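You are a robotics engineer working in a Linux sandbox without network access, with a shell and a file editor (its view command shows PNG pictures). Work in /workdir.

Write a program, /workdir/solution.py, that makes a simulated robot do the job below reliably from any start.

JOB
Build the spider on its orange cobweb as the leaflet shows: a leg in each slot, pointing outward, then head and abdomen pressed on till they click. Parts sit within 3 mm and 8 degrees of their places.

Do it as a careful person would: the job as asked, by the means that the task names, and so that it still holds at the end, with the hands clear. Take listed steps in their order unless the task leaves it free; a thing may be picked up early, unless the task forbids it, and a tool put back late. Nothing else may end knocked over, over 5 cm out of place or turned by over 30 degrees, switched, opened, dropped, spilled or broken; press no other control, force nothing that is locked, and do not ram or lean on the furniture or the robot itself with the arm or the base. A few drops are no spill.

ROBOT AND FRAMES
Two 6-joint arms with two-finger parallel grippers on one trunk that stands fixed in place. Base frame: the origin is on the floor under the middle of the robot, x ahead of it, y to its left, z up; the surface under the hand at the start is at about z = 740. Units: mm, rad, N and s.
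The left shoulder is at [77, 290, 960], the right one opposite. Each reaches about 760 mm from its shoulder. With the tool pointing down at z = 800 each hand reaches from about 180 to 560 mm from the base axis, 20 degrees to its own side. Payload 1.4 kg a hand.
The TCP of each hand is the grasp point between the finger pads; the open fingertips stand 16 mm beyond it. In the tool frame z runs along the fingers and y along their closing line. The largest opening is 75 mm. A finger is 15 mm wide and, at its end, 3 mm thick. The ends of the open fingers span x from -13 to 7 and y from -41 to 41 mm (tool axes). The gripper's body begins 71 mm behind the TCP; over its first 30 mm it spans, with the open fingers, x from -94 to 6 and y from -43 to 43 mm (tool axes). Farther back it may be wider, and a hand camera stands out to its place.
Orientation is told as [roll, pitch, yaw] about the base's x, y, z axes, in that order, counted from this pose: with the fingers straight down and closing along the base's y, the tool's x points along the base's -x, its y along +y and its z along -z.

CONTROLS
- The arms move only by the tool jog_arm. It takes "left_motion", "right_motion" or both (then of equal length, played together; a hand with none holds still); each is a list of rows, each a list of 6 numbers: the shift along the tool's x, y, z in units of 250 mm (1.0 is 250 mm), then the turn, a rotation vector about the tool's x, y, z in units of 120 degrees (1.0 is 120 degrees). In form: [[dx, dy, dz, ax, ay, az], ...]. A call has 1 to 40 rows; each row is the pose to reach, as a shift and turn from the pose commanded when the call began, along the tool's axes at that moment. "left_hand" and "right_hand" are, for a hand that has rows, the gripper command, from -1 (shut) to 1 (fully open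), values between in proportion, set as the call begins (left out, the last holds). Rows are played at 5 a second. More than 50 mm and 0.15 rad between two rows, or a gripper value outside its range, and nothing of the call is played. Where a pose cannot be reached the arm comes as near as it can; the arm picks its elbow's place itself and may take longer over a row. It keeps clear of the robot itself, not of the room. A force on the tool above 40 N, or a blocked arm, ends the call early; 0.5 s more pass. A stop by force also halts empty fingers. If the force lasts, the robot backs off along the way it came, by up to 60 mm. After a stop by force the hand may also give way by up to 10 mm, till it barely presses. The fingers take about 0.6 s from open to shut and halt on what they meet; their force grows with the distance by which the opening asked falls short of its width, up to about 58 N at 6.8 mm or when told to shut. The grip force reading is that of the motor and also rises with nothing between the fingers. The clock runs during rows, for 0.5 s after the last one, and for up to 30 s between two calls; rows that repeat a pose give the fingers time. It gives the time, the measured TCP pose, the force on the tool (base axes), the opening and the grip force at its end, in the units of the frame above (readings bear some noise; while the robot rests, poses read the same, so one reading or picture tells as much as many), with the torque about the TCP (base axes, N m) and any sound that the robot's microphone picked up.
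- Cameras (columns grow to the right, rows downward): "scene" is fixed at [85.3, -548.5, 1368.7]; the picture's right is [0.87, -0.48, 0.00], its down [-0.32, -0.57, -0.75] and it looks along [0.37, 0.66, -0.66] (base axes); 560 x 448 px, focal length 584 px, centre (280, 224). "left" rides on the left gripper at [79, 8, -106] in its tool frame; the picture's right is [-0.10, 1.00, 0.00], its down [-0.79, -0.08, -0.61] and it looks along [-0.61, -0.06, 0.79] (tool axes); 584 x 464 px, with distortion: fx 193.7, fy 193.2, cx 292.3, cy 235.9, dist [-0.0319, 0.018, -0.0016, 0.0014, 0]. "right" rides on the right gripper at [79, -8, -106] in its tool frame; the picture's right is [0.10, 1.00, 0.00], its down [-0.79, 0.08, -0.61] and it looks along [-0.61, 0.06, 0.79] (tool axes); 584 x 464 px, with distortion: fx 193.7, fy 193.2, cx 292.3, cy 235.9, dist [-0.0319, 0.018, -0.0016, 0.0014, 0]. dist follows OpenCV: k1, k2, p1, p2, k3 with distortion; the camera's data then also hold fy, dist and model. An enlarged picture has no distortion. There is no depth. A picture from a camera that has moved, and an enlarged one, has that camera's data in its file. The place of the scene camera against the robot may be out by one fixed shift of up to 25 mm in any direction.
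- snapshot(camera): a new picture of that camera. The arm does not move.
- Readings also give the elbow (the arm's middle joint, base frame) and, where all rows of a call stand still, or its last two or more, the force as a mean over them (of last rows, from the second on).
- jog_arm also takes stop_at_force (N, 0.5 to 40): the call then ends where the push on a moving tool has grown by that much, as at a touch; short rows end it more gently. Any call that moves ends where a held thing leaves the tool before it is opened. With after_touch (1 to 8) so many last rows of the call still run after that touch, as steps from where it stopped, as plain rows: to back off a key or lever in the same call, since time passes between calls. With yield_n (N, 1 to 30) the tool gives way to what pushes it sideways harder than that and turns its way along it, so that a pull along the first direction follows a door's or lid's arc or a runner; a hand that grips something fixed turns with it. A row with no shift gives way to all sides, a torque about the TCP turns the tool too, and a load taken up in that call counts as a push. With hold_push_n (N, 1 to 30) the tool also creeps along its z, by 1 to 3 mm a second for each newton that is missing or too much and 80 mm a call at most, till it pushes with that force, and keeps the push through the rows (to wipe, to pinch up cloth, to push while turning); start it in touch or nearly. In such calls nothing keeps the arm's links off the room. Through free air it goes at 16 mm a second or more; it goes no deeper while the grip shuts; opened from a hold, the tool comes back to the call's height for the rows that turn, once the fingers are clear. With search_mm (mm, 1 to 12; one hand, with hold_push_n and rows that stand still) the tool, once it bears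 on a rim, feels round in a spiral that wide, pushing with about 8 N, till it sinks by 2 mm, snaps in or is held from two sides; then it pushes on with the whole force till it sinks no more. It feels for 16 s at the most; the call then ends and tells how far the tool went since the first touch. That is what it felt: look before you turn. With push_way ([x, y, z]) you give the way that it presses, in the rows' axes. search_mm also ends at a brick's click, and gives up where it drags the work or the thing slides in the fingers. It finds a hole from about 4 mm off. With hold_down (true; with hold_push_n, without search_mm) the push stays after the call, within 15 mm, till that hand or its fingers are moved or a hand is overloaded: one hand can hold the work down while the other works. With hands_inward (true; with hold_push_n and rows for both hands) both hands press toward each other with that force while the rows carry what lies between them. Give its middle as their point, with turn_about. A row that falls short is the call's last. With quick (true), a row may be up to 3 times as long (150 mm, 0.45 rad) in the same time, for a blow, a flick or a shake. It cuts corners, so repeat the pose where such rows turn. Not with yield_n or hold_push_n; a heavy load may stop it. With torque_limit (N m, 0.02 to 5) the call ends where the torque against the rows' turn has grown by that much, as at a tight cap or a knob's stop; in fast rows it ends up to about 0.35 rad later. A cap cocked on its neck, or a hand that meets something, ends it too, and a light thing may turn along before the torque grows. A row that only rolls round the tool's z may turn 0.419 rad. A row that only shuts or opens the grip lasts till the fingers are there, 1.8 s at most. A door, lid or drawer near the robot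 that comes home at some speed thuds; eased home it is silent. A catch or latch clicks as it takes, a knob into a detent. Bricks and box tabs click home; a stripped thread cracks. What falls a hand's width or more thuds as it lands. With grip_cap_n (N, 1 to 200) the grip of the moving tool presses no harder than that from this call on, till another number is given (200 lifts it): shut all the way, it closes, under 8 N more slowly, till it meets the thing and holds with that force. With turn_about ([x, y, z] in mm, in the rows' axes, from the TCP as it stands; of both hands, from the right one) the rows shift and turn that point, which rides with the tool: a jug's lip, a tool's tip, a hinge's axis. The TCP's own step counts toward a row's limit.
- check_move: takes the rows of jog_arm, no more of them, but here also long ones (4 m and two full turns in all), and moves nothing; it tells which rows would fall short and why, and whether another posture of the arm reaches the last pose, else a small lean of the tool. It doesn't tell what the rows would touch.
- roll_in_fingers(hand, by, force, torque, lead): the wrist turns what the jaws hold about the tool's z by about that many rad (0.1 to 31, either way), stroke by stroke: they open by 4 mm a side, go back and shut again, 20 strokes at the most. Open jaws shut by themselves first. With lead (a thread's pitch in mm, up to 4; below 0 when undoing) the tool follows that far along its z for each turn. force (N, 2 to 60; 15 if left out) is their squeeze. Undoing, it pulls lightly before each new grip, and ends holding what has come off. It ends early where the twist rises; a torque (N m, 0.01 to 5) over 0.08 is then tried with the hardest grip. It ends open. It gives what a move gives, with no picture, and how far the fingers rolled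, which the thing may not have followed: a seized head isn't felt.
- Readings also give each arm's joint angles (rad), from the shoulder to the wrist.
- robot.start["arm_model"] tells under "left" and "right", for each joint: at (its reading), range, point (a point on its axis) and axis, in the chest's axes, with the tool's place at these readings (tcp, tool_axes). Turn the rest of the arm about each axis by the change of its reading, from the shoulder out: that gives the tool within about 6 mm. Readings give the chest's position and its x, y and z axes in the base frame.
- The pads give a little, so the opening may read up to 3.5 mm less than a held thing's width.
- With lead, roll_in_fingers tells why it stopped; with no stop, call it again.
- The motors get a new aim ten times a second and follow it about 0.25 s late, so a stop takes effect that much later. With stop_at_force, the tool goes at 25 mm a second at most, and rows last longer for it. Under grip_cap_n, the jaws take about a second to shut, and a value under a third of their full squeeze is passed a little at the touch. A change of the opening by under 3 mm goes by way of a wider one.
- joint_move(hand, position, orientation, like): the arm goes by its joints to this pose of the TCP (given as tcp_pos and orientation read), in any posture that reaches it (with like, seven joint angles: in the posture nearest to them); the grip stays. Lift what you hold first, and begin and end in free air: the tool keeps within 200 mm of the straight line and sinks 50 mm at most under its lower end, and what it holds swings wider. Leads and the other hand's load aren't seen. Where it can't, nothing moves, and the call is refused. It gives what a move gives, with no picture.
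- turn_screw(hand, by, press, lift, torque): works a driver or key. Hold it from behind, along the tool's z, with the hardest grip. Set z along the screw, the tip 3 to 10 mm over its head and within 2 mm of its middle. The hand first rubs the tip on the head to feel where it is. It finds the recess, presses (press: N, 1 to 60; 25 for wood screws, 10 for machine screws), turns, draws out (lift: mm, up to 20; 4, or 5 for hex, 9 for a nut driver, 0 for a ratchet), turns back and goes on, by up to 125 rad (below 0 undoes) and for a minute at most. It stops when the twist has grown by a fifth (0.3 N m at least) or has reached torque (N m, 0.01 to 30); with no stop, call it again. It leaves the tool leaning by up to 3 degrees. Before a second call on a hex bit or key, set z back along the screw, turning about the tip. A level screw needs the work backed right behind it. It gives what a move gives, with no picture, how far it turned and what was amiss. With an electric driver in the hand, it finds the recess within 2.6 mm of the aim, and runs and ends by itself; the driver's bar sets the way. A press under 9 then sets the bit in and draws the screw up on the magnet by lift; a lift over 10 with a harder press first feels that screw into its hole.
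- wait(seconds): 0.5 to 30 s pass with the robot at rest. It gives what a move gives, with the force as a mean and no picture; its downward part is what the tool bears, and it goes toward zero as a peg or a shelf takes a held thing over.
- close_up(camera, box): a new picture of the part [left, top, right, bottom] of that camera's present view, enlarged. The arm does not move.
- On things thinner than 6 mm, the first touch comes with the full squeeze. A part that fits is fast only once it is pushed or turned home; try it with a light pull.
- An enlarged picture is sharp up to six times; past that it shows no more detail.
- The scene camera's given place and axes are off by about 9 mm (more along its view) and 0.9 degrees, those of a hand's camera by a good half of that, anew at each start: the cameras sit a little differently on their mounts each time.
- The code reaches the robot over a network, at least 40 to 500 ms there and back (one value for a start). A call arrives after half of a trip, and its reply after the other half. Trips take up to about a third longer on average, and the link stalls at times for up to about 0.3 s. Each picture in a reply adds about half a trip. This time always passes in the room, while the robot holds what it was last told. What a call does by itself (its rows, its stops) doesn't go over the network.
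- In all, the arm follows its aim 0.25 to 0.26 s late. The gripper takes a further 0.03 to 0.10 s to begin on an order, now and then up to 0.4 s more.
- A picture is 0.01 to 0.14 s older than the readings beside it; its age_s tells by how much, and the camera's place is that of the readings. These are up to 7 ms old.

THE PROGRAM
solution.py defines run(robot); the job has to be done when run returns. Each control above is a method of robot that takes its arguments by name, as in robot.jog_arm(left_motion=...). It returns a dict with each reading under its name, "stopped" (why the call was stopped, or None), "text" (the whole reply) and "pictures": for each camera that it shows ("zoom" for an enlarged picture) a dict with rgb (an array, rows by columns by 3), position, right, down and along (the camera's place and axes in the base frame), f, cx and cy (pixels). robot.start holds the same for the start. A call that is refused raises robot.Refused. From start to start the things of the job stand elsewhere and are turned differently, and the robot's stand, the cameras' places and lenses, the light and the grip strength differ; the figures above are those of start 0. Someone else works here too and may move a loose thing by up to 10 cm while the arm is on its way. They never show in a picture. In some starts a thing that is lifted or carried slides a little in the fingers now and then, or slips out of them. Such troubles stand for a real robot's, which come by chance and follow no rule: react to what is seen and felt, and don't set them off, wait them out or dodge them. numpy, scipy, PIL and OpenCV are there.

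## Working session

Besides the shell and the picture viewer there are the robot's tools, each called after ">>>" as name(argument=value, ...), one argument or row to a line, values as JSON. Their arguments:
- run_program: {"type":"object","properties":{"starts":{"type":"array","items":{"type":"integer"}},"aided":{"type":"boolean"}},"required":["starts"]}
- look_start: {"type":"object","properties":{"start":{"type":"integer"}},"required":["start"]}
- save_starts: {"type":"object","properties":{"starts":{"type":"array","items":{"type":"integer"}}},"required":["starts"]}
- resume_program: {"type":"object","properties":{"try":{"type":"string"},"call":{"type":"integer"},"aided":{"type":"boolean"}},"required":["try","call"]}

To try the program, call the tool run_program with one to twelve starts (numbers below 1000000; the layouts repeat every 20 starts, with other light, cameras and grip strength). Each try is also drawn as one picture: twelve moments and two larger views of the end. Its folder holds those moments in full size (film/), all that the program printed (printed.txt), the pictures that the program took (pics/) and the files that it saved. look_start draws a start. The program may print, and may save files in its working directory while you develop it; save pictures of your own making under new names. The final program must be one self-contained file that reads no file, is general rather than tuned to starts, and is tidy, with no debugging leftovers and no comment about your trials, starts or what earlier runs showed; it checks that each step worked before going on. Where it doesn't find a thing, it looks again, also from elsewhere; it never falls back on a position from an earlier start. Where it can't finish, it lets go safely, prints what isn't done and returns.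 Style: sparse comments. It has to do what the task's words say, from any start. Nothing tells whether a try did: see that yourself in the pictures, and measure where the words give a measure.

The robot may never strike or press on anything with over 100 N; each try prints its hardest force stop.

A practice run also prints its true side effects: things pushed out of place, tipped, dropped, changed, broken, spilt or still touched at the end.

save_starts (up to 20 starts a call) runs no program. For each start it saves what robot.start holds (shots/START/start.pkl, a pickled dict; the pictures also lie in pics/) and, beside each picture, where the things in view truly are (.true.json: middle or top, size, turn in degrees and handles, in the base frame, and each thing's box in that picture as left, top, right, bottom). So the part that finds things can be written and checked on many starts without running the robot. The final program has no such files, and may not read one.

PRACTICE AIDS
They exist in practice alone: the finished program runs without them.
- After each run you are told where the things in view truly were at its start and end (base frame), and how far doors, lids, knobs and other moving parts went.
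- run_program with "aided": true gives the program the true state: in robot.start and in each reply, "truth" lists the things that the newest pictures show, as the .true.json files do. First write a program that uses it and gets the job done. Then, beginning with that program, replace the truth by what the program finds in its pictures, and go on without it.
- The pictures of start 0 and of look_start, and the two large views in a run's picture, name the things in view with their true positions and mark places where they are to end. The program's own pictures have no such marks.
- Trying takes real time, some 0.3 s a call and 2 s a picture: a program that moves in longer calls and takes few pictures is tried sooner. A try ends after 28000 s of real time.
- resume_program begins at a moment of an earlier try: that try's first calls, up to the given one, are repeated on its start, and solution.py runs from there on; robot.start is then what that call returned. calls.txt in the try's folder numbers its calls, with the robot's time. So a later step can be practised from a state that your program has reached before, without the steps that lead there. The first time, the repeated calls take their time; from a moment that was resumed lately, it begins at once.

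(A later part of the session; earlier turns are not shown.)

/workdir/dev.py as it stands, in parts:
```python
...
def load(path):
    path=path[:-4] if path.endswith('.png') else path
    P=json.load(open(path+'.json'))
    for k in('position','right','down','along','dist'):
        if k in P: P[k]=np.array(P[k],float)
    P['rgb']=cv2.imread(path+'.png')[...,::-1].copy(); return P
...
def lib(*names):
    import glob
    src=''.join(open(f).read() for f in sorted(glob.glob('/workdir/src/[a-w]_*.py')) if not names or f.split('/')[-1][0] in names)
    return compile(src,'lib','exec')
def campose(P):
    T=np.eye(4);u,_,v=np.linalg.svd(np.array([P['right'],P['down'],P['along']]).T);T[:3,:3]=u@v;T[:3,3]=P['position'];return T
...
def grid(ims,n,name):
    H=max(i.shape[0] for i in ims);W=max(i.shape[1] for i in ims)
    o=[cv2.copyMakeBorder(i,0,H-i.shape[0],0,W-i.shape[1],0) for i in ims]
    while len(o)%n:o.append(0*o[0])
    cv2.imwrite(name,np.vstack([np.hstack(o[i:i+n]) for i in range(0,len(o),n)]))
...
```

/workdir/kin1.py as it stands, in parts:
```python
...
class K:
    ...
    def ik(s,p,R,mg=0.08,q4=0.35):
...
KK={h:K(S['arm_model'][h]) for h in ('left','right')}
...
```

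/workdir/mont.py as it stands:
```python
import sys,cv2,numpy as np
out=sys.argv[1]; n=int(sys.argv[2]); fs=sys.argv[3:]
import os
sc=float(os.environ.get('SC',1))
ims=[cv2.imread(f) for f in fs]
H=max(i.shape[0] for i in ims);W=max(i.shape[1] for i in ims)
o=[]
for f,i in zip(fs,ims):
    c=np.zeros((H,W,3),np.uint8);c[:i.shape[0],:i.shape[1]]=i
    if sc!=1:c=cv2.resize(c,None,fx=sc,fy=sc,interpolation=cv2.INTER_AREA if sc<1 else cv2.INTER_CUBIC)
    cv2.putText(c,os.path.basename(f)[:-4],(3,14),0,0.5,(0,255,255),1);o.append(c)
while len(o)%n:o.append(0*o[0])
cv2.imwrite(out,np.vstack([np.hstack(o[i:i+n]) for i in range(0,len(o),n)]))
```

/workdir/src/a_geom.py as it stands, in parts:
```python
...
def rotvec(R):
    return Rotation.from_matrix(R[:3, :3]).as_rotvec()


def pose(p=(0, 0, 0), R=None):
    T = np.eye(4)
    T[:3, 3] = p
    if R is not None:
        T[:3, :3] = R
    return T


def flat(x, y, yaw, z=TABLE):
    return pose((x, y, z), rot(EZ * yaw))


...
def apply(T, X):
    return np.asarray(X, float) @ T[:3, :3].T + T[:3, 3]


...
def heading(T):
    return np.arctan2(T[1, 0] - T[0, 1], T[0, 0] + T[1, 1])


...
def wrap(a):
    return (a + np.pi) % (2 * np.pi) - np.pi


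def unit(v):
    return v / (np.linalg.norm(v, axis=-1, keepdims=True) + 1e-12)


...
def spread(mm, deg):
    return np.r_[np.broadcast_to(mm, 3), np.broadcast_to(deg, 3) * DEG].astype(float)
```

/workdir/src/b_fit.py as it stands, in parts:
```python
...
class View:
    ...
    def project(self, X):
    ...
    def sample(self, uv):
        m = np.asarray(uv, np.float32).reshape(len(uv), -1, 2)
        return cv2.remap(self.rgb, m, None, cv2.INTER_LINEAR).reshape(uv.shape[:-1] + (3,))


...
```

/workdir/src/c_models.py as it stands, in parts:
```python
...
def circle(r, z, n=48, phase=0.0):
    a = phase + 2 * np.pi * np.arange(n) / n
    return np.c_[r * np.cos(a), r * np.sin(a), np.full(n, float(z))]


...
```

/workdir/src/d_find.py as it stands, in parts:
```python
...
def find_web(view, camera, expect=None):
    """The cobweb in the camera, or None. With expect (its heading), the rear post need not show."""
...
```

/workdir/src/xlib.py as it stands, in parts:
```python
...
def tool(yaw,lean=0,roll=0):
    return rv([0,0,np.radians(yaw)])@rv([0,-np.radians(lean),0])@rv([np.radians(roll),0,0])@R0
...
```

View /workdir/pics/a.png

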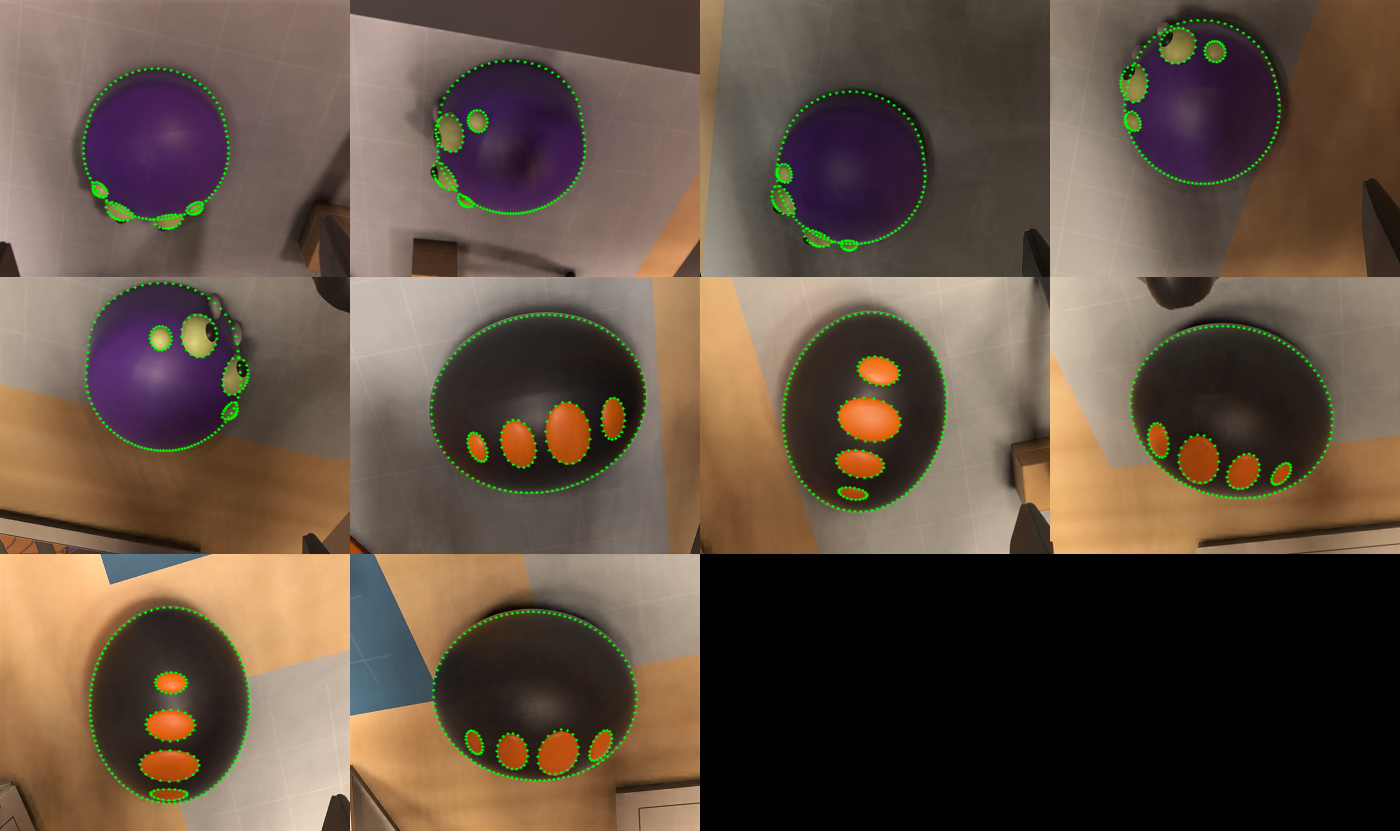

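```bash
cd /workdir && cat > k2.py <<'E'
from kin1 import *
def ok(h,p,yaw,l,mg=0.06,q4=0.3): return KK[h].ik(np.array(p,float),tool(yaw,l),mg,q4) is not None
def rg(h,p,yaw):
    o=[l for l in range(-45,46,5) if ok(h,p,yaw,l) and ok(h,np.array(p)+[0,0,30],yaw,l)]
    return f'{o[0]:3d}..{o[-1]:3d}' if o else '   --   '
print(KK['left'].rg)
for s in range(20):
    T={};legs=[]
    for c in('scene','left','right'):
        for t in json.load(open(f'shots/{s}/pics/000_{c}.true.json'))['things']:
            if t['name']=='spider leg': legs.append(tuple(t['centre']))
            else: T[t['name']]=t
    g=lambda n:(T[n]['centre'][:2],T[n]['yaw']) if n in T else None
    print(s,min(l[0] for l in legs),max(l[1] for l in legs),g('cobweb stand'),g('spider head'),g('spider abdomen'))
for y,th,h in ((154-23,90,'left'),(204-23,90,'left'),(254-23,90,'left'),(-190+23,-90,'right'),(-140+23,-90,'right'),(-90+23,-90,'right')):
    o='left' if h=='right' else 'right'
    for x in (288,338,464,480,514,522,564):
        p=[x,y,786]
        print(x,y,'own',rg(h,p,th),'other',rg(o,p,th),'| foot side own',rg(h,p,th+180),'other',rg(o,p,th+180))
E
python3 k2.py
```

```text
[[-2.58  3.02]
 [-1.54  2.06]
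 [ 0.03  3.05]
 [-1.54  1.54]
 [ 0.03  3.11]
 [-2.06  2.06]]
0 338.0 154.0 ([388.0, -3.0], -93.0) ([263.0, 145.0], 0.0) ([223.0, -85.0], 91.0)
1 388.0 154.0 ([449.0, -23.0], -85.0) ([603.0, 5.0], 117.0) ([282.0, -8.0], 138.0)
2 338.0 154.0 ([380.0, -22.0], -92.0) ([217.0, -222.0], 11.0) ([552.0, -10.0], 122.0)
3 388.0 154.0 ([519.0, -20.0], 89.0) ([306.0, 127.0], -130.0) ([312.0, -52.0], -46.0)
4 438.0 154.0 ([519.0, -22.0], -86.0) ([373.0, 24.0], -95.0) ([352.0, -88.0], -47.0)
5 388.0 254.0 ([423.0, 80.0], 87.0) ([293.0, 250.0], -29.0) ([301.0, -103.0], -32.0)
6 438.0 154.0 ([502.0, -20.0], -87.0) ([336.0, -21.0], -61.0) ([357.0, 156.0], -131.0)
7 438.0 154.0 ([525.0, -34.0], 91.0) ([315.0, 35.0], 124.0) ([329.0, -79.0], -38.0)
8 438.0 204.0 ([550.0, 30.0], 1.0) ([329.0, -214.0], 174.0) ([378.0, 30.0], 116.0)
9 438.0 154.0 ([490.0, -26.0], -86.0) ([332.0, 80.0], -114.0) ([320.0, -13.0], -134.0)
10 438.0 154.0 ([527.0, -19.0], 13.0) ([350.0, -29.0], -42.0) ([348.0, -205.0], 21.0)
11 438.0 204.0 ([490.0, 49.0], -92.0) ([332.0, 225.0], 127.0) ([313.0, -113.0], -118.0)
12 288.0 204.0 ([370.0, 23.0], -91.0) ([481.0, 189.0], -124.0) ([498.0, -206.0], -17.0)
13 438.0 154.0 ([481.0, -24.0], -97.0) ([316.0, 47.0], 72.0) ([366.0, -187.0], -110.0)
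14 438.0 204.0 ([501.0, 50.0], -89.0) ([363.0, 136.0], -90.0) ([319.0, -60.0], -101.0)
15 438.0 154.0 ([476.0, -7.0], -87.0) ([291.0, 86.0], 9.0) ([318.0, -40.0], 169.0)
16 388.0 204.0 ([526.0, 36.0], 10.0) ([342.0, 85.0], 58.0) ([283.0, -119.0], 1.0)
17 338.0 154.0 ([388.0, 0.0], -90.0) ([232.0, 93.0], -40.0) ([525.0, -197.0], 156.0)
18 338.0 204.0 ([444.0, 23.0], -101.0) ([257.0, -135.0], 89.0) ([276.0, -4.0], -135.0)
19 388.0 204.0 ([453.0, 34.0], -93.0) ([259.0, 57.0], -28.0) ([319.0, -181.0], -54.0)
288 131 own -45..-10 other   5.. 45 | foot side own -45.. 45 other    --   
338 131 own -45..  0 other  10.. 45 | foot side own -45.. 45 other    --   
464 131 own -45.. 15 other  35.. 45 | foot side own -25.. 45 other    --   
480 131 own -45.. 15 other  40.. 45 | foot side own -20.. 45 other    --   
514 131 own -45.. 20 other    --    | foot side own -10.. 45 other    --   
522 131 own -45.. 20 other    --    | foot side own  -5.. 45 other    --   
564 131 own -45..  5 other    --    | foot side own  15.. 45 other    --   
288 181 own -45..  5 other  15.. 45 | foot side own -45.. 45 other    --   
338 181 own -45.. 15 other  20.. 45 | foot side own -45.. 45 other    --   
464 181 own -45.. 25 other  45.. 45 | foot side own -35.. 45 other    --   
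480 181 own -45.. 30 other    --    | foot side own -35.. 45 other    --   
514 181 own -45.. 30 other    --    | foot side own -25.. 45 other    --   
522 181 own -45.. 30 other    --    | foot side own -20.. 45 other    --   
564 181 own -45.. 15 other    --    | foot side own   5.. 45 other    --   
288 231 own -45.. 20 other  25.. 45 | foot side own -45.. 45 other    --   
338 231 own -45.. 25 other  30.. 45 | foot side own -45.. 45 other    --   
464 231 own -45.. 35 other    --    | foot side own -45.. 45 other    --   
480 231 own -45.. 40 other    --    | foot side own -45.. 45 other    --   
514 231 own -45.. 40 other    --    | foot side own -35.. 45 other    --   
522 231 own -45.. 40 other    --    | foot side own -35.. 45 other    --   
564 231 own -45.. 25 other    --    | foot side own -10.. 45 other    --   
288 -167 own -45..  5 other  10.. 45 | foot side own -45.. 45 other    --   
338 -167 own -45.. 10 other  20.. 45 | foot side own -45.. 45 other    --   
464 -167 own -45.. 25 other  40.. 45 | foot side own -35.. 45 other    --   
480 -167 own -45.. 25 other  45.. 45 | foot side own -30.. 45 other    --   
514 -167 own -45.. 30 other    --    | foot side own -20.. 45 other    --   
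522 -167 own -45.. 30 other    --    | foot side own -15.. 45 other    --   
564 -167 own -45.. 10 other    --    | foot side own  10.. 45 other    --   
288 -117 own -45..-15 other   0.. 45 | foot side own -45.. 45 other    --   
338 -117 own -45.. -5 other   5.. 45 | foot side own -40.. 45 other    --   
464 -117 own -45.. 10 other  30.. 45 | foot side own -20.. 45 other    --   
480 -117 own -45.. 15 other  35.. 45 | foot side own -20.. 45 other    --   
514 -117 own -45.. 15 other  45.. 45 | foot side own  -5.. 45 other    --   
522 -117 own -45.. 20 other  45.. 45 | foot side own  -5.. 45 other    --   
564 -117 own -45..  0 other    --    | foot side own  20.. 45 other    --   
288 -67 own    --    other -10.. 45 | foot side own -35.. 45 other    --   
338 -67 own -45..-35 other  -5.. 45 | foot side own -30.. 45 other    --   
464 -67 own -45.. -5 other  20.. 45 | foot side own -10.. 45 other    --   
480 -67 own -45..  0 other  25.. 45 | foot side own  -5.. 45 other    --   
514 -67 own -45..  5 other  35.. 45 | foot side own   5.. 45 other    --   
522 -67 own -45..  5 other  35.. 45 | foot side own  10.. 45 other    --   
564 -67 own -45..-10 other    --    | foot side own  30.. 45 other    --   
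```

```bash
cd /workdir && python3 - <<'E'
import pickle,numpy as np
np.set_printoptions(precision=3,suppress=True,linewidth=160)
for s in (0,7):
  S=pickle.load(open(f'shots/{s}/start.pkl','rb'))
  print(S.keys()) if s==0 else 0
  for h in('left','right')[:2 if s else 1]:
    m=S['arm_model'][h]
    for k,v in m.items(): print(k,np.array(v).tolist())
  print(S['chest position'],S['chest axes'],S['left_tcp_pos'],S['left_orientation'],{k:v for k,v in S['pictures']['left'].items() if k!='rgb'})
E
```

```text
dict_keys(['stopped', 'text', 'time_s', 'left_tcp_pos', 'left_orientation', 'left_contact_force', 'left_moment', 'left_width', 'left_gripper_force', 'left_joint angles', 'left_elbow', 'right_tcp_pos', 'right_orientation', 'right_contact_force', 'right_moment', 'right_width', 'right_gripper_force', 'right_joint angles', 'right_elbow', 'chest position', 'chest axes', 'pictures', 'arm_model'])
at [0.51278, 0.22794, 0.0, 1.49889, 1.41162, 1.57411, 0.50911]
range [[-2.58309, 3.01942], [-1.53589, 2.05949], [0.0, 0.0], [0.03491, 3.05433], [-1.53589, 1.53589], [0.03491, 3.10669], [-2.05949, 2.05949]]
point [[60.0, 300.0, -40.9], [77.4, 290.2, 0.0], [77.4, 290.2, 0.0], [129.4, 260.9, 257.2], [348.4, 137.6, 278.4], [383.0, 118.2, 204.5], [348.8, 137.6, 169.1]]
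axis [[0.0, 0.0, -1.0], [0.4905, 0.8714, 0.0], [0.0, 0.0, 0.0], [0.4905, 0.8714, 0.0], [0.4905, 0.8714, 0.0], [0.8714, -0.4905, 0.0031], [-0.0044, -0.0014, 1.0]]
slides [False, False, False, False, False, False, False]
tcp [305.4, 137.9, 37.9]
tool_axes [[-1.0, 0.0037, -0.0044], [0.0036, 1.0, 0.0014], [0.0044, 0.0014, -1.0]]
[0.0, 0.0, 960.0] [[1.0, -0.0002, 0.0], [0.0002, 1.0, 0.0], [0.0, 0.0, 1.0]] [305.5, 137.9, 997.9] [0.002, -0.005, -0.003] {'position': array([ 224.8,  145.8, 1103.7]), 'right': array([0.102, 0.995, 0.   ]), 'down': array([ 0.784, -0.08 ,  0.616]), 'along': array([ 0.612, -0.062, -0.788]), 'f': 193.7, 'cx': 292.3, 'cy': 235.9, 'fy': 193.2, 'dist': array([-0.032,  0.018, -0.002,  0.001,  0.   ]), 'model': 'radial', 'age_s': 0.034}
at [-0.52604, 0.08936, 0.0, 1.82335, 1.23133, 1.579, -0.52046]
range [[-2.58309, 3.01942], [-1.53589, 2.05949], [0.0, 0.0], [0.03491, 3.05433], [-1.53589, 1.53589], [0.03491, 3.10669], [-2.05949, 2.05949]]
point [[60.0, 300.0, -40.9], [77.3, 310.0, 0.0], [77.3, 310.0, 0.0], [97.7, 321.8, 262.9], [314.7, 447.8, 237.3], [348.7, 467.6, 163.3], [314.3, 448.0, 128.1]]
axis [[0.0, 0.0, -1.0], [-0.5021, 0.8648, 0.0], [0.0, 0.0, 0.0], [-0.5021, 0.8648, 0.0], [-0.5021, 0.8648, 0.0], [0.8648, 0.5021, -0.0023], [0.0061, -0.0059, 1.0]]
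slides [False, False, False, False, False, False, False]
tcp [269.5, 448.5, -2.7]
tool_axes [[-1.0, -0.0056, 0.0061], [-0.0056, 1.0, 0.0059], [-0.0061, 0.0059, -1.0]]
at [0.28728, 0.24173, 0.0, 1.63817, 1.25803, 1.56451, 0.2817]
range [[-2.58309, 3.01942], [-1.53589, 2.05949], [0.0, 0.0], [0.03491, 3.05433], [-1.53589, 1.53589], [0.03491, 3.10669], [-2.05949, 2.05949]]
point [[60.0, -300.0, -40.9], [79.2, -294.3, 0.0], [79.2, -294.3, 0.0], [139.8, -276.4, 256.3], [381.1, -205.1, 239.0], [419.3, -193.8, 165.1], [381.4, -204.8, 129.7]]
axis [[0.0, 0.0, 1.0], [-0.2834, 0.959, 0.0], [0.0, 0.0, 0.0], [-0.2834, 0.959, 0.0], [-0.2834, 0.959, 0.0], [-0.959, -0.2834, -0.0036], [0.0017, 0.007, -1.0]]
slides [False, False, False, False, False, False, False]
tcp [337.7, -204.1, -1.4]
tool_axes [[-1.0, -0.0056, -0.0017], [-0.0056, 1.0, 0.007], [0.0017, 0.007, -1.0]]
[-0.1, -0.0, 960.0] [[1.0, -0.0002, 0.0], [0.0002, 1.0, 0.0], [0.0, 0.0, 1.0]] [269.6, 448.4, 957.5] [0.005, 0.007, 0.005] {'position': array([ 190.5,  455.3, 1064. ]), 'right': array([0.093, 0.996, 0.005]), 'down': array([ 0.792, -0.077,  0.606]), 'along': array([ 0.603, -0.052, -0.796]), 'f': 193.7, 'cx': 292.3, 'cy': 235.9, 'fy': 193.2, 'dist': array([-0.032,  0.018, -0.002,  0.001,  0.   ]), 'model': 'radial', 'age_s': 0.105}
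```

```bash
cd /workdir && cat h1.py && cat > h2.py <<'E'
from dev import *
import pickle
exec(lib('a','b','c','d'))
from scipy.optimize import least_squares
def toolpose(o,h): return pose(o[h+'_tcp_pos'],Rotation.from_euler('xyz',o[h+'_orientation']).as_matrix()@DOWN)
F=pickle.load(open('/tmp/fing2.pkl','rb'));D=[]
for k,s in enumerate((0,17,12)):
    tr,log=pickle.load(open(f'runs/007_start{s}/log.pkl','rb'));t=[t for t in tr if t['name']=='cobweb stand'][0]
    W=flat(*t['centre'][:2],t['yaw']*DEG);S=pickle.load(open(f'shots/{s}/start.pkl','rb'))
    for j,h in enumerate(HANDS):
        M=F[2*k+j][1]@pose((1,0,0));obs=[]
        for hh,tag,o,P in log:
            if hh==h and tag in('survey','f','p'):
                r=find_web(View(P),campose(P),heading(W))
                if r and r.share>.4:
                    T=r.T;T=T@flat(0,0,np.round(wrap(heading(W)-heading(campose(P)@T))/(30*DEG))*30*DEG,0)
                    obs.append((np.array(o[h+'_joint angles']),toolpose(o,h),W@inv(T)@M,tag))
        D.append((s,h,S['arm_model'][h],obs))
pickle.dump(D,open('/tmp/kin.pkl','wb'))
E
python3 h2.py && cat > h3.py <<'E'
from dev import *
import pickle
exec(lib('a'))
D=pickle.load(open('/tmp/kin.pkl','rb'))
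def jac(m,q,p):
    idx=[0,1,3,4,5,6];T=np.eye(4);J=[]
    for i in idx:
        a=unit(np.array(m['axis'][i]));c=np.array(m['point'][i])+[0,0,960]
        A,C=T[:3,:3]@a,apply(T,c);J.append(np.r_[np.cross(A,p-C),A])
        R=rot(a*(q[i]-m['at'][i]));T=T@pose(c-R@c,R)
    return np.array(J).T
for s,h,m,obs in D:
    Js=[];es=[]
    for q,Tr,Tt,tag in obs:
        J=jac(m,q,Tr[:3,3]);Js.append(J);es.append(np.r_[Tt[:3,3]-Tr[:3,3],rotvec(Tt[:3,:3]@Tr[:3,:3].T)])
    w=1/spread(1.5,.5);A=np.vstack([J*w[:,None] for J in Js]);b=np.concatenate([e*w for e in es])
    x=np.linalg.solve(A.T@A+np.eye(6)/(3*DEG)**2,A.T@b);print(s,h,x/DEG)
    for (q,Tr,Tt,tag),J,e in zip(obs,Js,es): print('  ',tag[0],Tr[:3,3].round(),(e/spread(1,1)).round(1),((e-J@x)/spread(1,1)).round(1))
E
python3 h3.py
```

```text
from dev import *
import pickle,time
exec(lib('a','b','c','d'))
def toolpose(o,h): return pose(o[h+'_tcp_pos'],Rotation.from_euler('xyz',o[h+'_orientation']).as_matrix()@DOWN)
out=[]
for s in (0,17,12):
    tr,log=pickle.load(open(f'runs/007_start{s}/log.pkl','rb'));t=[t for t in tr if 'cobweb' in t['name']][0];W=flat(*t['centre'][:2],t['yaw']*DEG)
    for h,tag,o,P in log:
        if 'dist' not in P:continue
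        v=View(P);C=campose(P);t0=time.time();r=find_web(v,C,t['yaw']*DEG)
        if r is None: print(s,h,tag,None);continue
        Ct=W@inv(r.T);A=toolpose(o,h);At=Ct@inv(C)@A
        print(s,h[0],tag,'%.2f %d %.1fs'%(r.share,r.hits,time.time()-t0),'tool',untwist(inv(A)@At)/spread(1,1),'world',At[:3,3]-A[:3,3],rotvec(At@inv(A))/DEG,np.array(o[h+'_joint angles'])[[0,1,3,4,5,6]])
        out.append((s,h,tag,o,C,Ct))
pickle.dump(out,open('/tmp/err.pkl','wb'))
0 left [ 0.23  0.57 -0.13 -0.53  0.91 -2.42]
   f [308.  18. 871.] [ 0.8  0.3 -3.6  0.7 -1.2 -2.7] [-1.4 -1.   0.2  0.1 -0.5 -0. ]
   f [308.  17. 870.] [ 1.3  0.5 -3.8  0.6 -1.1 -2.5] [-0.9 -0.8 -0.   0.  -0.4  0.1]
   p [345. -37. 831.] [ 3.2 -3.2 -4.   0.9 -0.4 -2.5] [ 0.3 -0.7 -1.1  0.5  0.4  0.2]
   p [374. -57. 831.] [ 5.  -2.5 -4.6  0.7 -0.6 -2.6] [ 1.5 -1.1 -0.9  0.2  0.2  0. ]
   p [374. -56. 817.] [ 4.1 -2.1 -4.6  0.8 -0.4 -2.6] [ 0.7 -0.8 -1.   0.4  0.3  0. ]
   p [374. -56. 828.] [ 4.1 -2.6 -5.5  0.8 -0.5 -2.6] [ 0.7 -1.3 -1.9  0.4  0.3  0. ]
   p [416. -50. 848.] [ 4.5  1.3 -4.4  1.5 -1.4 -2.2] [ 1.2  1.1 -0.6  0.6 -0.1  0. ]
   p [428.  34. 831.] [ 0.5  2.3 -2.3  0.6 -0.8 -2.5] [ 0.   1.   2.2 -0.2 -0.3  0.1]
   p [402.  50. 828.] [-1.2  1.  -3.   0.7 -0.6 -2.6] [-1.2  0.4  1.   0.  -0.1  0.1]
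   p [402.  50. 817.] [-0.7  1.  -2.   0.7 -0.7 -2.6] [-0.7  0.4  2.  -0.1 -0.2 -0. ]
   p [402.  50. 828.] [-0.8  0.8 -2.9  0.7 -0.7 -2.5] [-0.8  0.2  1.1 -0.  -0.2  0.1]
0 right [ 0.13  1.   -1.18  0.87  0.57 -4.38]
   s [ 320. -120.  980.] [ 0.3 -2.  -0.5 -1.4 -0.1  4.6] [-2.5  1.2 -0.5  0.2 -0.2  0.2]
   f [307. -23. 871.] [ 2.2 -3.9 -1.8 -0.9 -0.   4.5] [ 0.7 -0.7 -0.3 -0.  -0.1 -0. ]
   f [307. -23. 870.] [ 2.4 -4.  -1.8 -0.9 -0.1  4.4] [ 0.9 -0.9 -0.3 -0.  -0.2 -0.1]
   p [346.  32. 831.] [ 2.3  2.4 -2.  -1.1  0.   4.5] [-0.9 -0.5 -0.1 -0.2  0.1 -0. ]
   p [374.  51. 831.] [ 3.4  1.7 -2.6 -1.1  0.   4.6] [-0.1  1.4 -0.1 -0.2  0.1  0.1]
   p [373.  51. 816.] [ 3.3  1.1 -2.6 -1.2  0.1  4.6] [-0.2  0.9 -0.1 -0.4  0.2  0.1]
   p [373.  50. 828.] [ 3.5  1.3 -3.6 -1.2  0.1  4.6] [-0.   1.  -1.2 -0.3  0.2  0.1]
   p [415.  44. 848.] [ 4.3 -2.3 -3.4 -2.1 -0.8  4.1] [ 0.7 -0.5 -0.4 -0.5  0.3 -0. ]
   p [428. -42. 831.] [-0.2 -2.9 -1.9 -0.7  0.3  4.4] [ 1.5 -0.1  1.   0.2 -0.  -0.1]
   p [402. -57. 828.] [-2.1 -1.5 -2.3 -0.7  0.3  4.6] [-0.2 -0.5  0.2  0.1  0.   0. ]
   p [403. -56. 816.] [-1.9 -1.1 -1.4 -0.7  0.1  4.5] [ 0.1 -0.1  1.3  0.1 -0.2  0. ]
   p [402. -56. 828.] [-1.4 -1.6 -2.2 -0.7  0.2  4.5] [ 0.5 -0.6  0.4  0.2 -0.1  0. ]
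17 left [-0.55  1.39 -1.54  1.66  0.06 -2.5 ]
   s [321. 120. 980.] [ 0.7  3.2 -2.2  0.9  0.9 -2.1] [-1.5 -1.4 -1.8 -0.4 -0.2 -0.2]
   f [308.  21. 871.] [ 2.6  5.6 -2.4  1.3  0.8 -2.1] [ 0.3  0.6 -0.4  0.2 -0.3 -0.1]
   f [307.  20. 871.] [ 2.9  6.2 -2.4  1.2  0.7 -2. ] [ 0.6  1.3 -0.4  0.1 -0.3 -0. ]
   p [345. -34. 831.] [ 3.   3.6 -3.8  1.5  1.1 -2.1] [-0.8  0.9 -0.2  0.3  0.3 -0.1]
   p [375. -54. 831.] [ 3.4  3.5 -3.6  1.3  1.1 -2.1] [-0.1 -1.6  0.5  0.1  0.2 -0.2]
   p [374. -53. 816.] [ 2.4  4.8 -4.5  1.5  1.3 -2.1] [-1.2 -0.2 -0.4  0.3  0.4 -0.1]
   p [374. -53. 827.] [ 3.2  3.8 -4.5  1.4  1.2 -2.1] [-0.3 -1.3 -0.4  0.2  0.3 -0.1]
   p [416. -47. 848.] [ 3.7  6.3 -5.5  1.7  0.7 -1.9] [-0.1  0.5 -0.5  0.2  0.4 -0.1]
   p [428.  37. 832.] [ 1.7  5.6 -2.4  0.8  1.2 -1.8] [ 2.  -0.4  1.5 -0.  -0.1  0.2]
   p [402.  53. 829.] [ 0.5  5.2 -2.9  0.9  1.2 -1.9] [ 0.8  0.8  0.7  0.1 -0.1  0.1]
   p [402.  53. 817.] [ 0.7  5.4 -2.9  1.   1.3 -1.9] [ 0.9  0.9  0.7  0.2 -0.   0. ]
   p [402.  53. 828.] [ 0.7  4.8 -3.1  0.9  1.1 -1.9] [ 0.9  0.4  0.4  0.1 -0.1  0. ]
17 right [-0.34  1.62 -1.86  2.17  1.4  -1.75]
   s [ 320. -121.  980.] [-0.5 -5.4 -2.4 -2.4  0.6  1.2] [-3.5  1.4 -2.1  0.1 -0.1  0. ]
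   f [308. -21. 871.] [ 3.8 -7.4 -3.  -2.5  0.2  1.3] [ 0.4 -0.6 -0.3 -0.2 -0.2 -0.1]
   f [307. -21. 871.] [ 4.4 -7.6 -3.1 -2.6  0.3  1.2] [ 1.1 -0.8 -0.4 -0.2 -0.1 -0.2]
   p [345.  35. 831.] [ 5.9 -5.2 -2.7 -2.4  0.2  1.4] [ 1.  -0.2  0.3 -0.   0.2  0. ]
   p [374.  54. 831.] [ 5.8 -5.4 -2.7 -2.7  0.2  1.4] [ 1.7  1.9  0.9 -0.3  0.1  0. ]
   p [374.  53. 818.] [ 4.7 -5.7 -3.3 -2.8  0.3  1.5] [ 0.6  1.6  0.4 -0.4  0.2  0.1]
   p [374.  53. 827.] [ 5.1 -5.2 -3.8 -2.7  0.3  1.5] [ 1.   2.1 -0.2 -0.3  0.2  0.1]
   p [415.  46. 848.] [ 5.4 -7.9 -5.8 -3.1  0.5  0.8] [ 1.3 -0.3 -0.1 -0.5  0.5 -0.1]
   p [427. -38. 831.] [ 1.2 -7.7 -4.7 -2.   1.1  1.2] [ 1.   0.4  0.5  0.2  0.2 -0.2]
   p [402. -54. 829.] [-0.7 -6.8 -5.4 -2.2  1.2  1.4] [-1.5 -0.  -0.5 -0.1  0.2  0. ]
   p [402. -53. 817.] [ 0.3 -6.7 -4.  -2.2  1.1  1.4] [-0.4  0.1  1.1 -0.   0.1 -0. ]
   p [402. -53. 828.] [ 0.5 -6.9 -4.8 -2.1  1.   1.3] [-0.3 -0.1  0.1  0.   0.1 -0.1]
12 left [ 0.55 -1.29  2.64 -2.75  0.59  3.35]
   s [320. 119. 979.] [-5.  -3.5 -1.1 -1.1 -1.9  2.8] [-3.7  0.2  3.9 -0.3 -0.5 -0. ]
   f [291.  44. 871.] [-2.2 -3.9 -3.  -0.6 -2.1  2.7] [ 0.1 -1.3  1.  -0.1 -0.6 -0.1]
   f [290.  43. 870.] [-2.1 -3.9 -3.1 -0.7 -2.   2.7] [ 0.2 -1.3  1.  -0.1 -0.5 -0.1]
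   p [327. -12. 830.] [-6.  -0.9 -2.8 -0.6 -1.1  2.9] [-2.1 -2.2 -1.3  0.2  0.2  0.1]
   p [356. -30. 831.] [-5.6 -2.1 -3.5 -0.8 -1.1  2.8] [-1.7 -0.5 -2.  -0.1  0.2 -0. ]
   p [356. -31. 817.] [-5.9 -0.8 -4.9 -0.5 -1.1  2.8] [-1.9  0.8 -3.5  0.3  0.2 -0.1]
   p [356. -30. 828.] [-5.5 -1.9 -4.6 -0.6 -1.1  2.8] [-1.6 -0.2 -3.1  0.1  0.2  0. ]
   p [397. -24. 849.] [-3.6 -1.2 -2.  -0.8 -0.6  2.8] [ 0.7  1.8 -1.   0.3 -0.2 -0. ]
   p [408.  61. 831.] [ 0.9 -0.3 -1.2 -0.3 -2.1  2.9] [ 1.   3.1  1.1 -0.1 -0.5  0.1]
   p [384.  75. 829.] [ 0.3  0.9 -0.9 -0.2 -1.9  2.8] [ 0.8  2.3  1.4 -0.  -0.3  0. ]
   p [384.  76. 817.] [ 0.4 -0.  -0.7 -0.2 -1.9  2.6] [ 1.1  1.3  1.4 -0.  -0.4 -0.2]
   p [383.  77. 829.] [ 0.2 -0.1 -1.1 -0.2 -1.9  2.6] [ 0.8  1.3  1.2 -0.  -0.4 -0.2]
12 right [-0.36  1.66 -1.84  2.54  2.33  0.22]
   s [ 320. -120.  980.] [ 0.6 -6.1 -2.6 -2.7  0.5 -0.5] [-2.2  2.4 -1.9  0.5 -0.2  0.4]
   f [290.   2. 872.] [ 4.7 -9.3 -4.2 -3.6 -0.4 -0.6] [-0.1 -1.1 -0.7 -0.3 -0.3  0. ]
   f [290.   3. 870.] [ 5.  -8.7 -4.3 -3.6 -0.4 -0.5] [ 0.3 -0.5 -0.7 -0.3 -0.2  0.1]
   p [327.  58. 831.] [  5.6 -10.5  -3.1  -3.4  -0.4  -0.5] [-0.1 -1.6 -0.4 -0.1  0.4  0.1]
   p [357.  77. 831.] [  4.8 -10.   -3.6  -3.5  -0.4  -0.5] [ 0.5  0.8 -0.1 -0.2  0.2  0.1]
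   p [356.  76. 817.] [  4.4 -10.   -3.3  -3.5  -0.4  -0.5] [ 0.1  0.9  0.1 -0.3  0.2  0.1]
   p [356.  75. 828.] [ 5.2 -8.8 -1.8 -3.2 -0.4 -0.5] [0.9 2.1 1.6 0.1 0.2 0. ]
   p [398.  70. 848.] [ 3.1 -9.8 -7.  -3.5  0.5 -1.1] [-0.9  0.2 -0.5 -0.3  0.5  0.3]
   p [408. -15. 831.] [ 4.1 -9.2 -5.  -3.4  0.6 -0.9] [ 2.2  1.   1.3 -0.2 -0.1 -0.3]
   p [384. -30. 829.] [  2.8 -10.7  -6.   -3.4   1.   -0.7] [-0.1 -1.2  0.  -0.2  0.3 -0.2]
   p [384. -30. 817.] [ 3.9 -9.6 -5.4 -3.4  0.7 -0.6] [ 1.1 -0.1  0.8 -0.2  0.1 -0. ]
   p [383. -30. 828.] [ 4.1 -9.9 -5.9 -3.4  0.7 -0.6] [ 1.3 -0.5  0.1 -0.1  0.  -0. ]
```

```bash
cd /workdir && python3 - <<'E'
import json
for s in (0,1,2,5,8,12,17):
    T={}
    for c in('scene','left','right'):
        for t in json.load(open(f'shots/{s}/pics/000_{c}.true.json'))['things']: T[(t['name'],tuple(t['centre']))]=t
    print(s,[(t['name'],t['centre'],t['size'],t['yaw']) for t in T.values() if any(k in t['name'] for k in('leaflet','rack','mat','sheet','card'))])
    if s in(0,8): print(sorted({t['name'] for t in T.values()}))
E
SC=0.65 python3 mont.py pics/a.png 4 shots/1/pics/000_left.png shots/1/pics/000_right.png shots/2/pics/000_left.png shots/2/pics/000_right.png shots/8/pics/000_left.png shots/8/pics/000_right.png shots/7/pics/000_left.png shots/7/pics/000_right.png shots/5/pics/000_left.png shots/5/pics/000_right.png shots/12/pics/000_left.png shots/12/pics/000_right.png
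```

```text
0 []
['backbone', 'cobweb stand', 'grinning skull', 'leg bone', 'ribcage', 'spider abdomen', 'spider head', 'spider leg']
1 []
2 []
5 []
8 []
['backbone', 'cobweb stand', 'graveyard plinth', 'grinning skull', 'pelvis', 'ribcage', 'spider abdomen', 'spider head', 'spider leg']
12 []
17 []
```

View /workdir/pics/a.png

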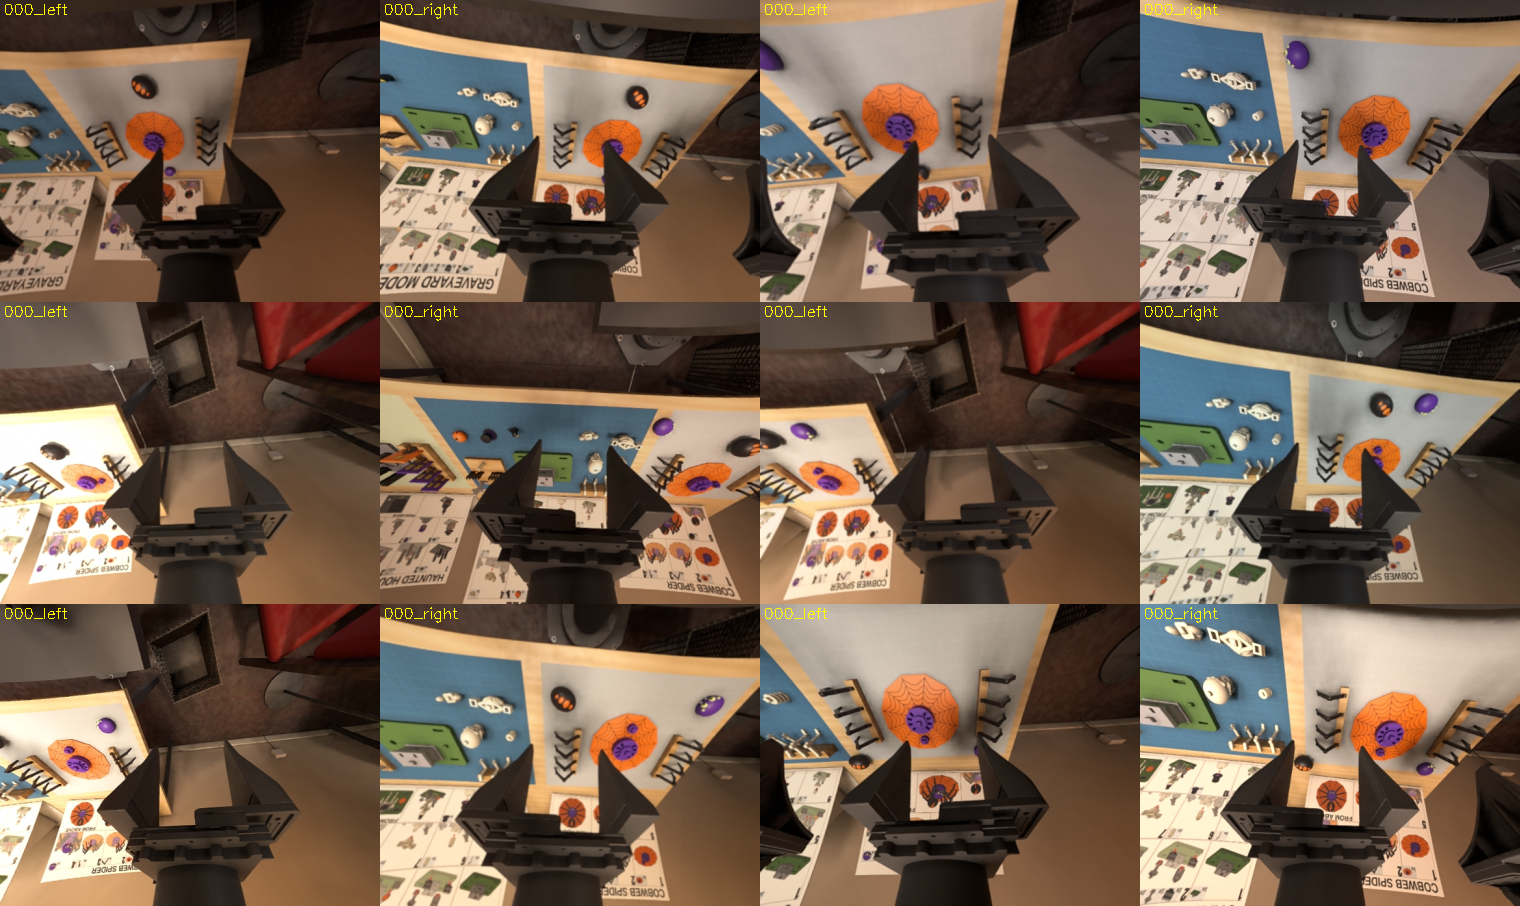

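```bash
cd /workdir && cat > o1.py <<'E'
from dev import *
exec(lib('a','b','c','d'))
ims=[]
for f in ('shots/1/pics/000_right','shots/1/pics/000_left','shots/2/pics/000_right','shots/8/pics/000_left','shots/12/pics/000_right','shots/7/pics/000_right'):
    P=load(f);v=View(P);C=campose(P)
    g=np.stack(np.meshgrid(np.arange(400,-400,-1.6),np.arange(850,100,-1.6)),-1)[...,::-1]
    X=np.concatenate([g,np.full(g.shape[:2]+(1,),740.)],-1)
    im=v.sample(v.project(apply(inv(C),X)))[...,::-1].astype(np.uint8).copy()
    for x in range(200,850,100): y=int((850-x)/1.6);cv2.line(im,(0,y),(500,y),(0,255,0),1);cv2.putText(im,str(x),(0,y),0,.4,(0,255,0))
    ims.append(im)
grid(ims,3,'pics/a.png')
E
python3 o1.py; SC=0.8 python3 mont.py pics/b.png 3 shots/1/pics/000_scene.png shots/2/pics/000_scene.png shots/3/pics/000_scene.png shots/8/pics/000_scene.png shots/12/pics/000_scene.png shots/10/pics/000_scene.png
```

```text
(no output)
```

View /workdir/pics/a.png

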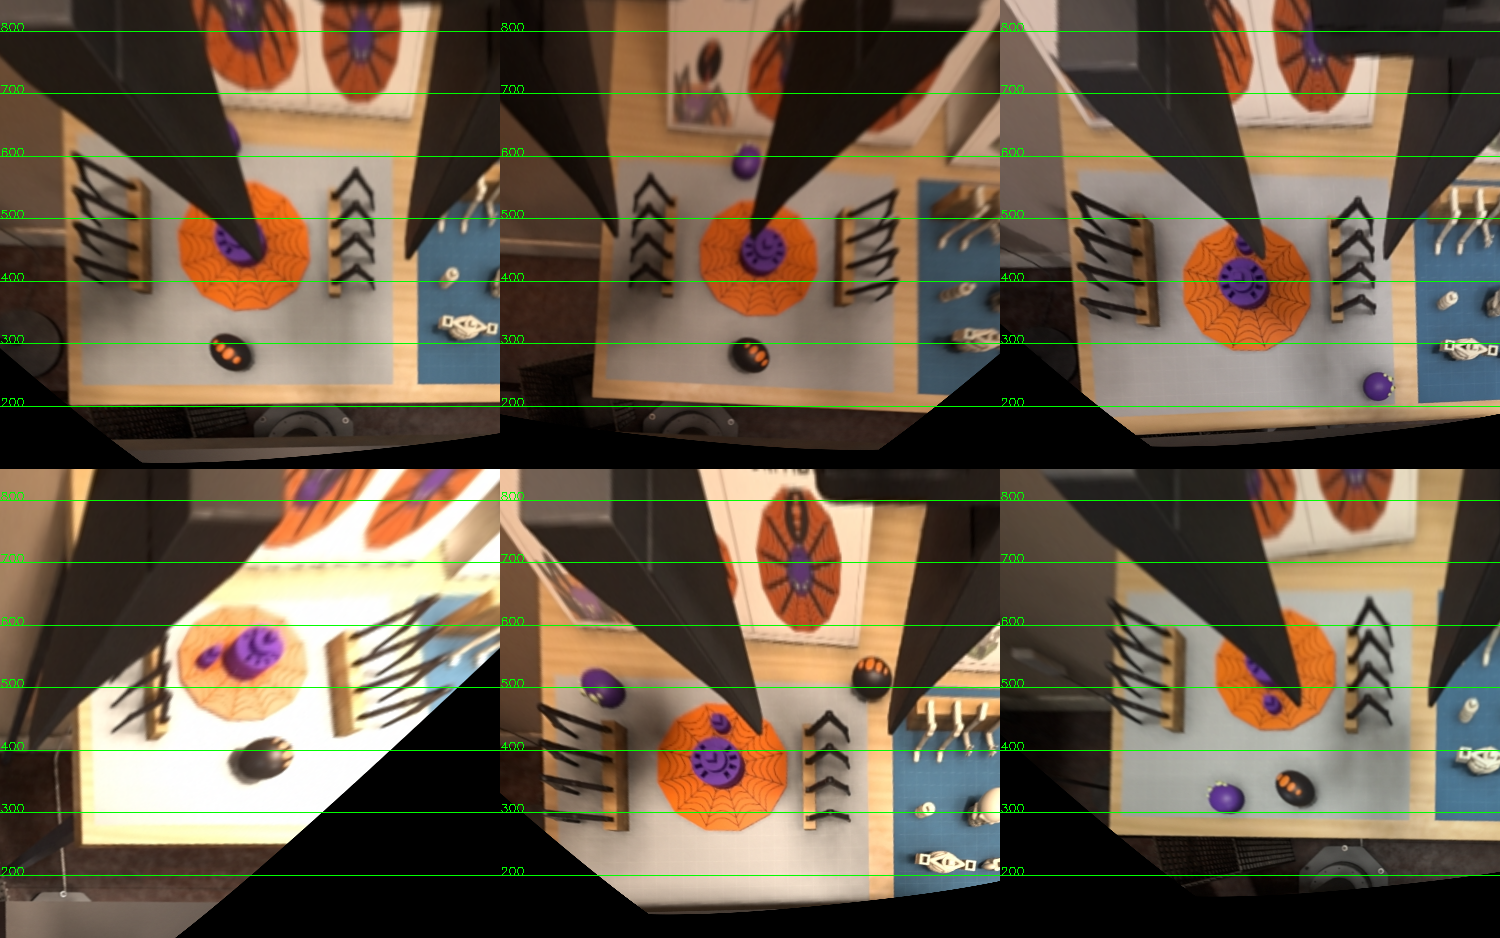

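View /workdir/pics/b.png

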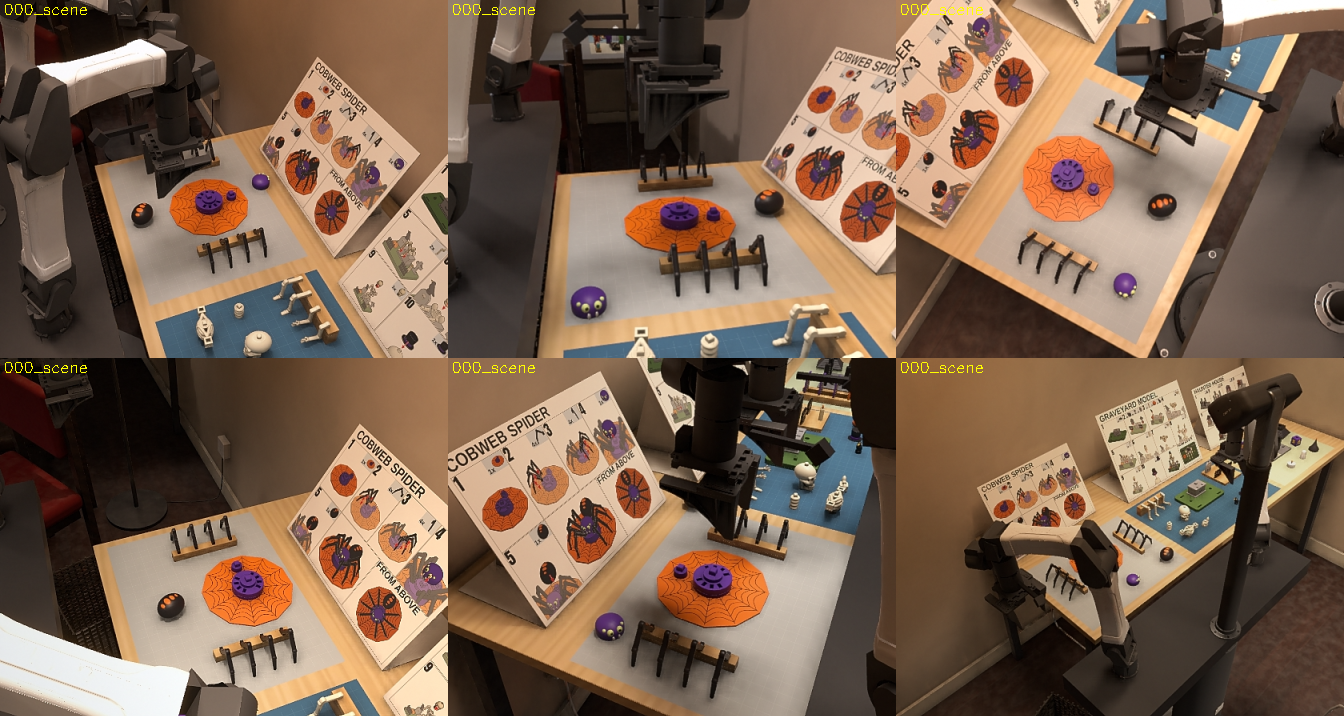

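```bash
cd /workdir && cat > o2.py <<'E'
from dev import *
import pickle
exec(lib('a','b','c','d'))
tr,log=pickle.load(open('runs/007_start0/log.pkl','rb'))
tr,log2=pickle.load(open('runs/007_start17/log.pkl','rb'))
ims=[]
for P in [log[i][3] for i in(0,16,34,12)]+[log2[16][3],load('shots/2/pics/000_scene'),load('shots/3/pics/000_scene'),load('shots/10/pics/000_scene'),load('shots/1/pics/000_scene')]:
    v=View(P);C=campose(P);im=(255*(P['rgb'][...,::-1]/255.)**.6).astype(np.uint8).copy();print(C[:3,3])
    for (x,z),c in (((160,850),(0,255,0)),((180,850),(0,255,255)),((160,800),(255,0,0))):
        X=np.c_[np.full(81,x),np.linspace(-400,400,81),np.full(81,z)];Y=apply(inv(C),X)
        for p in v.project(Y[Y[:,2]>10]):
            if abs(p).max()<2000: cv2.circle(im,tuple(p.astype(int)),1,c,-1)
    ims.append(cv2.resize(im,None,fx=.85,fy=.85))
grid(ims,3,'pics/a.png')
E
python3 o2.py
```

```text
[ 227.4  152.1 1070.9]
[150.  112.1 890.8]
[109.3 -53.5 898.2]
[373.1 -24.5 922.6]
[119.1  60.6 890.5]
[ 250.5 -722.7 1140.1]
[ 286.9  228.1 1713.8]
[-480.9  850.3 1987.2]
[ 158.7 -832.2 1626. ]
```

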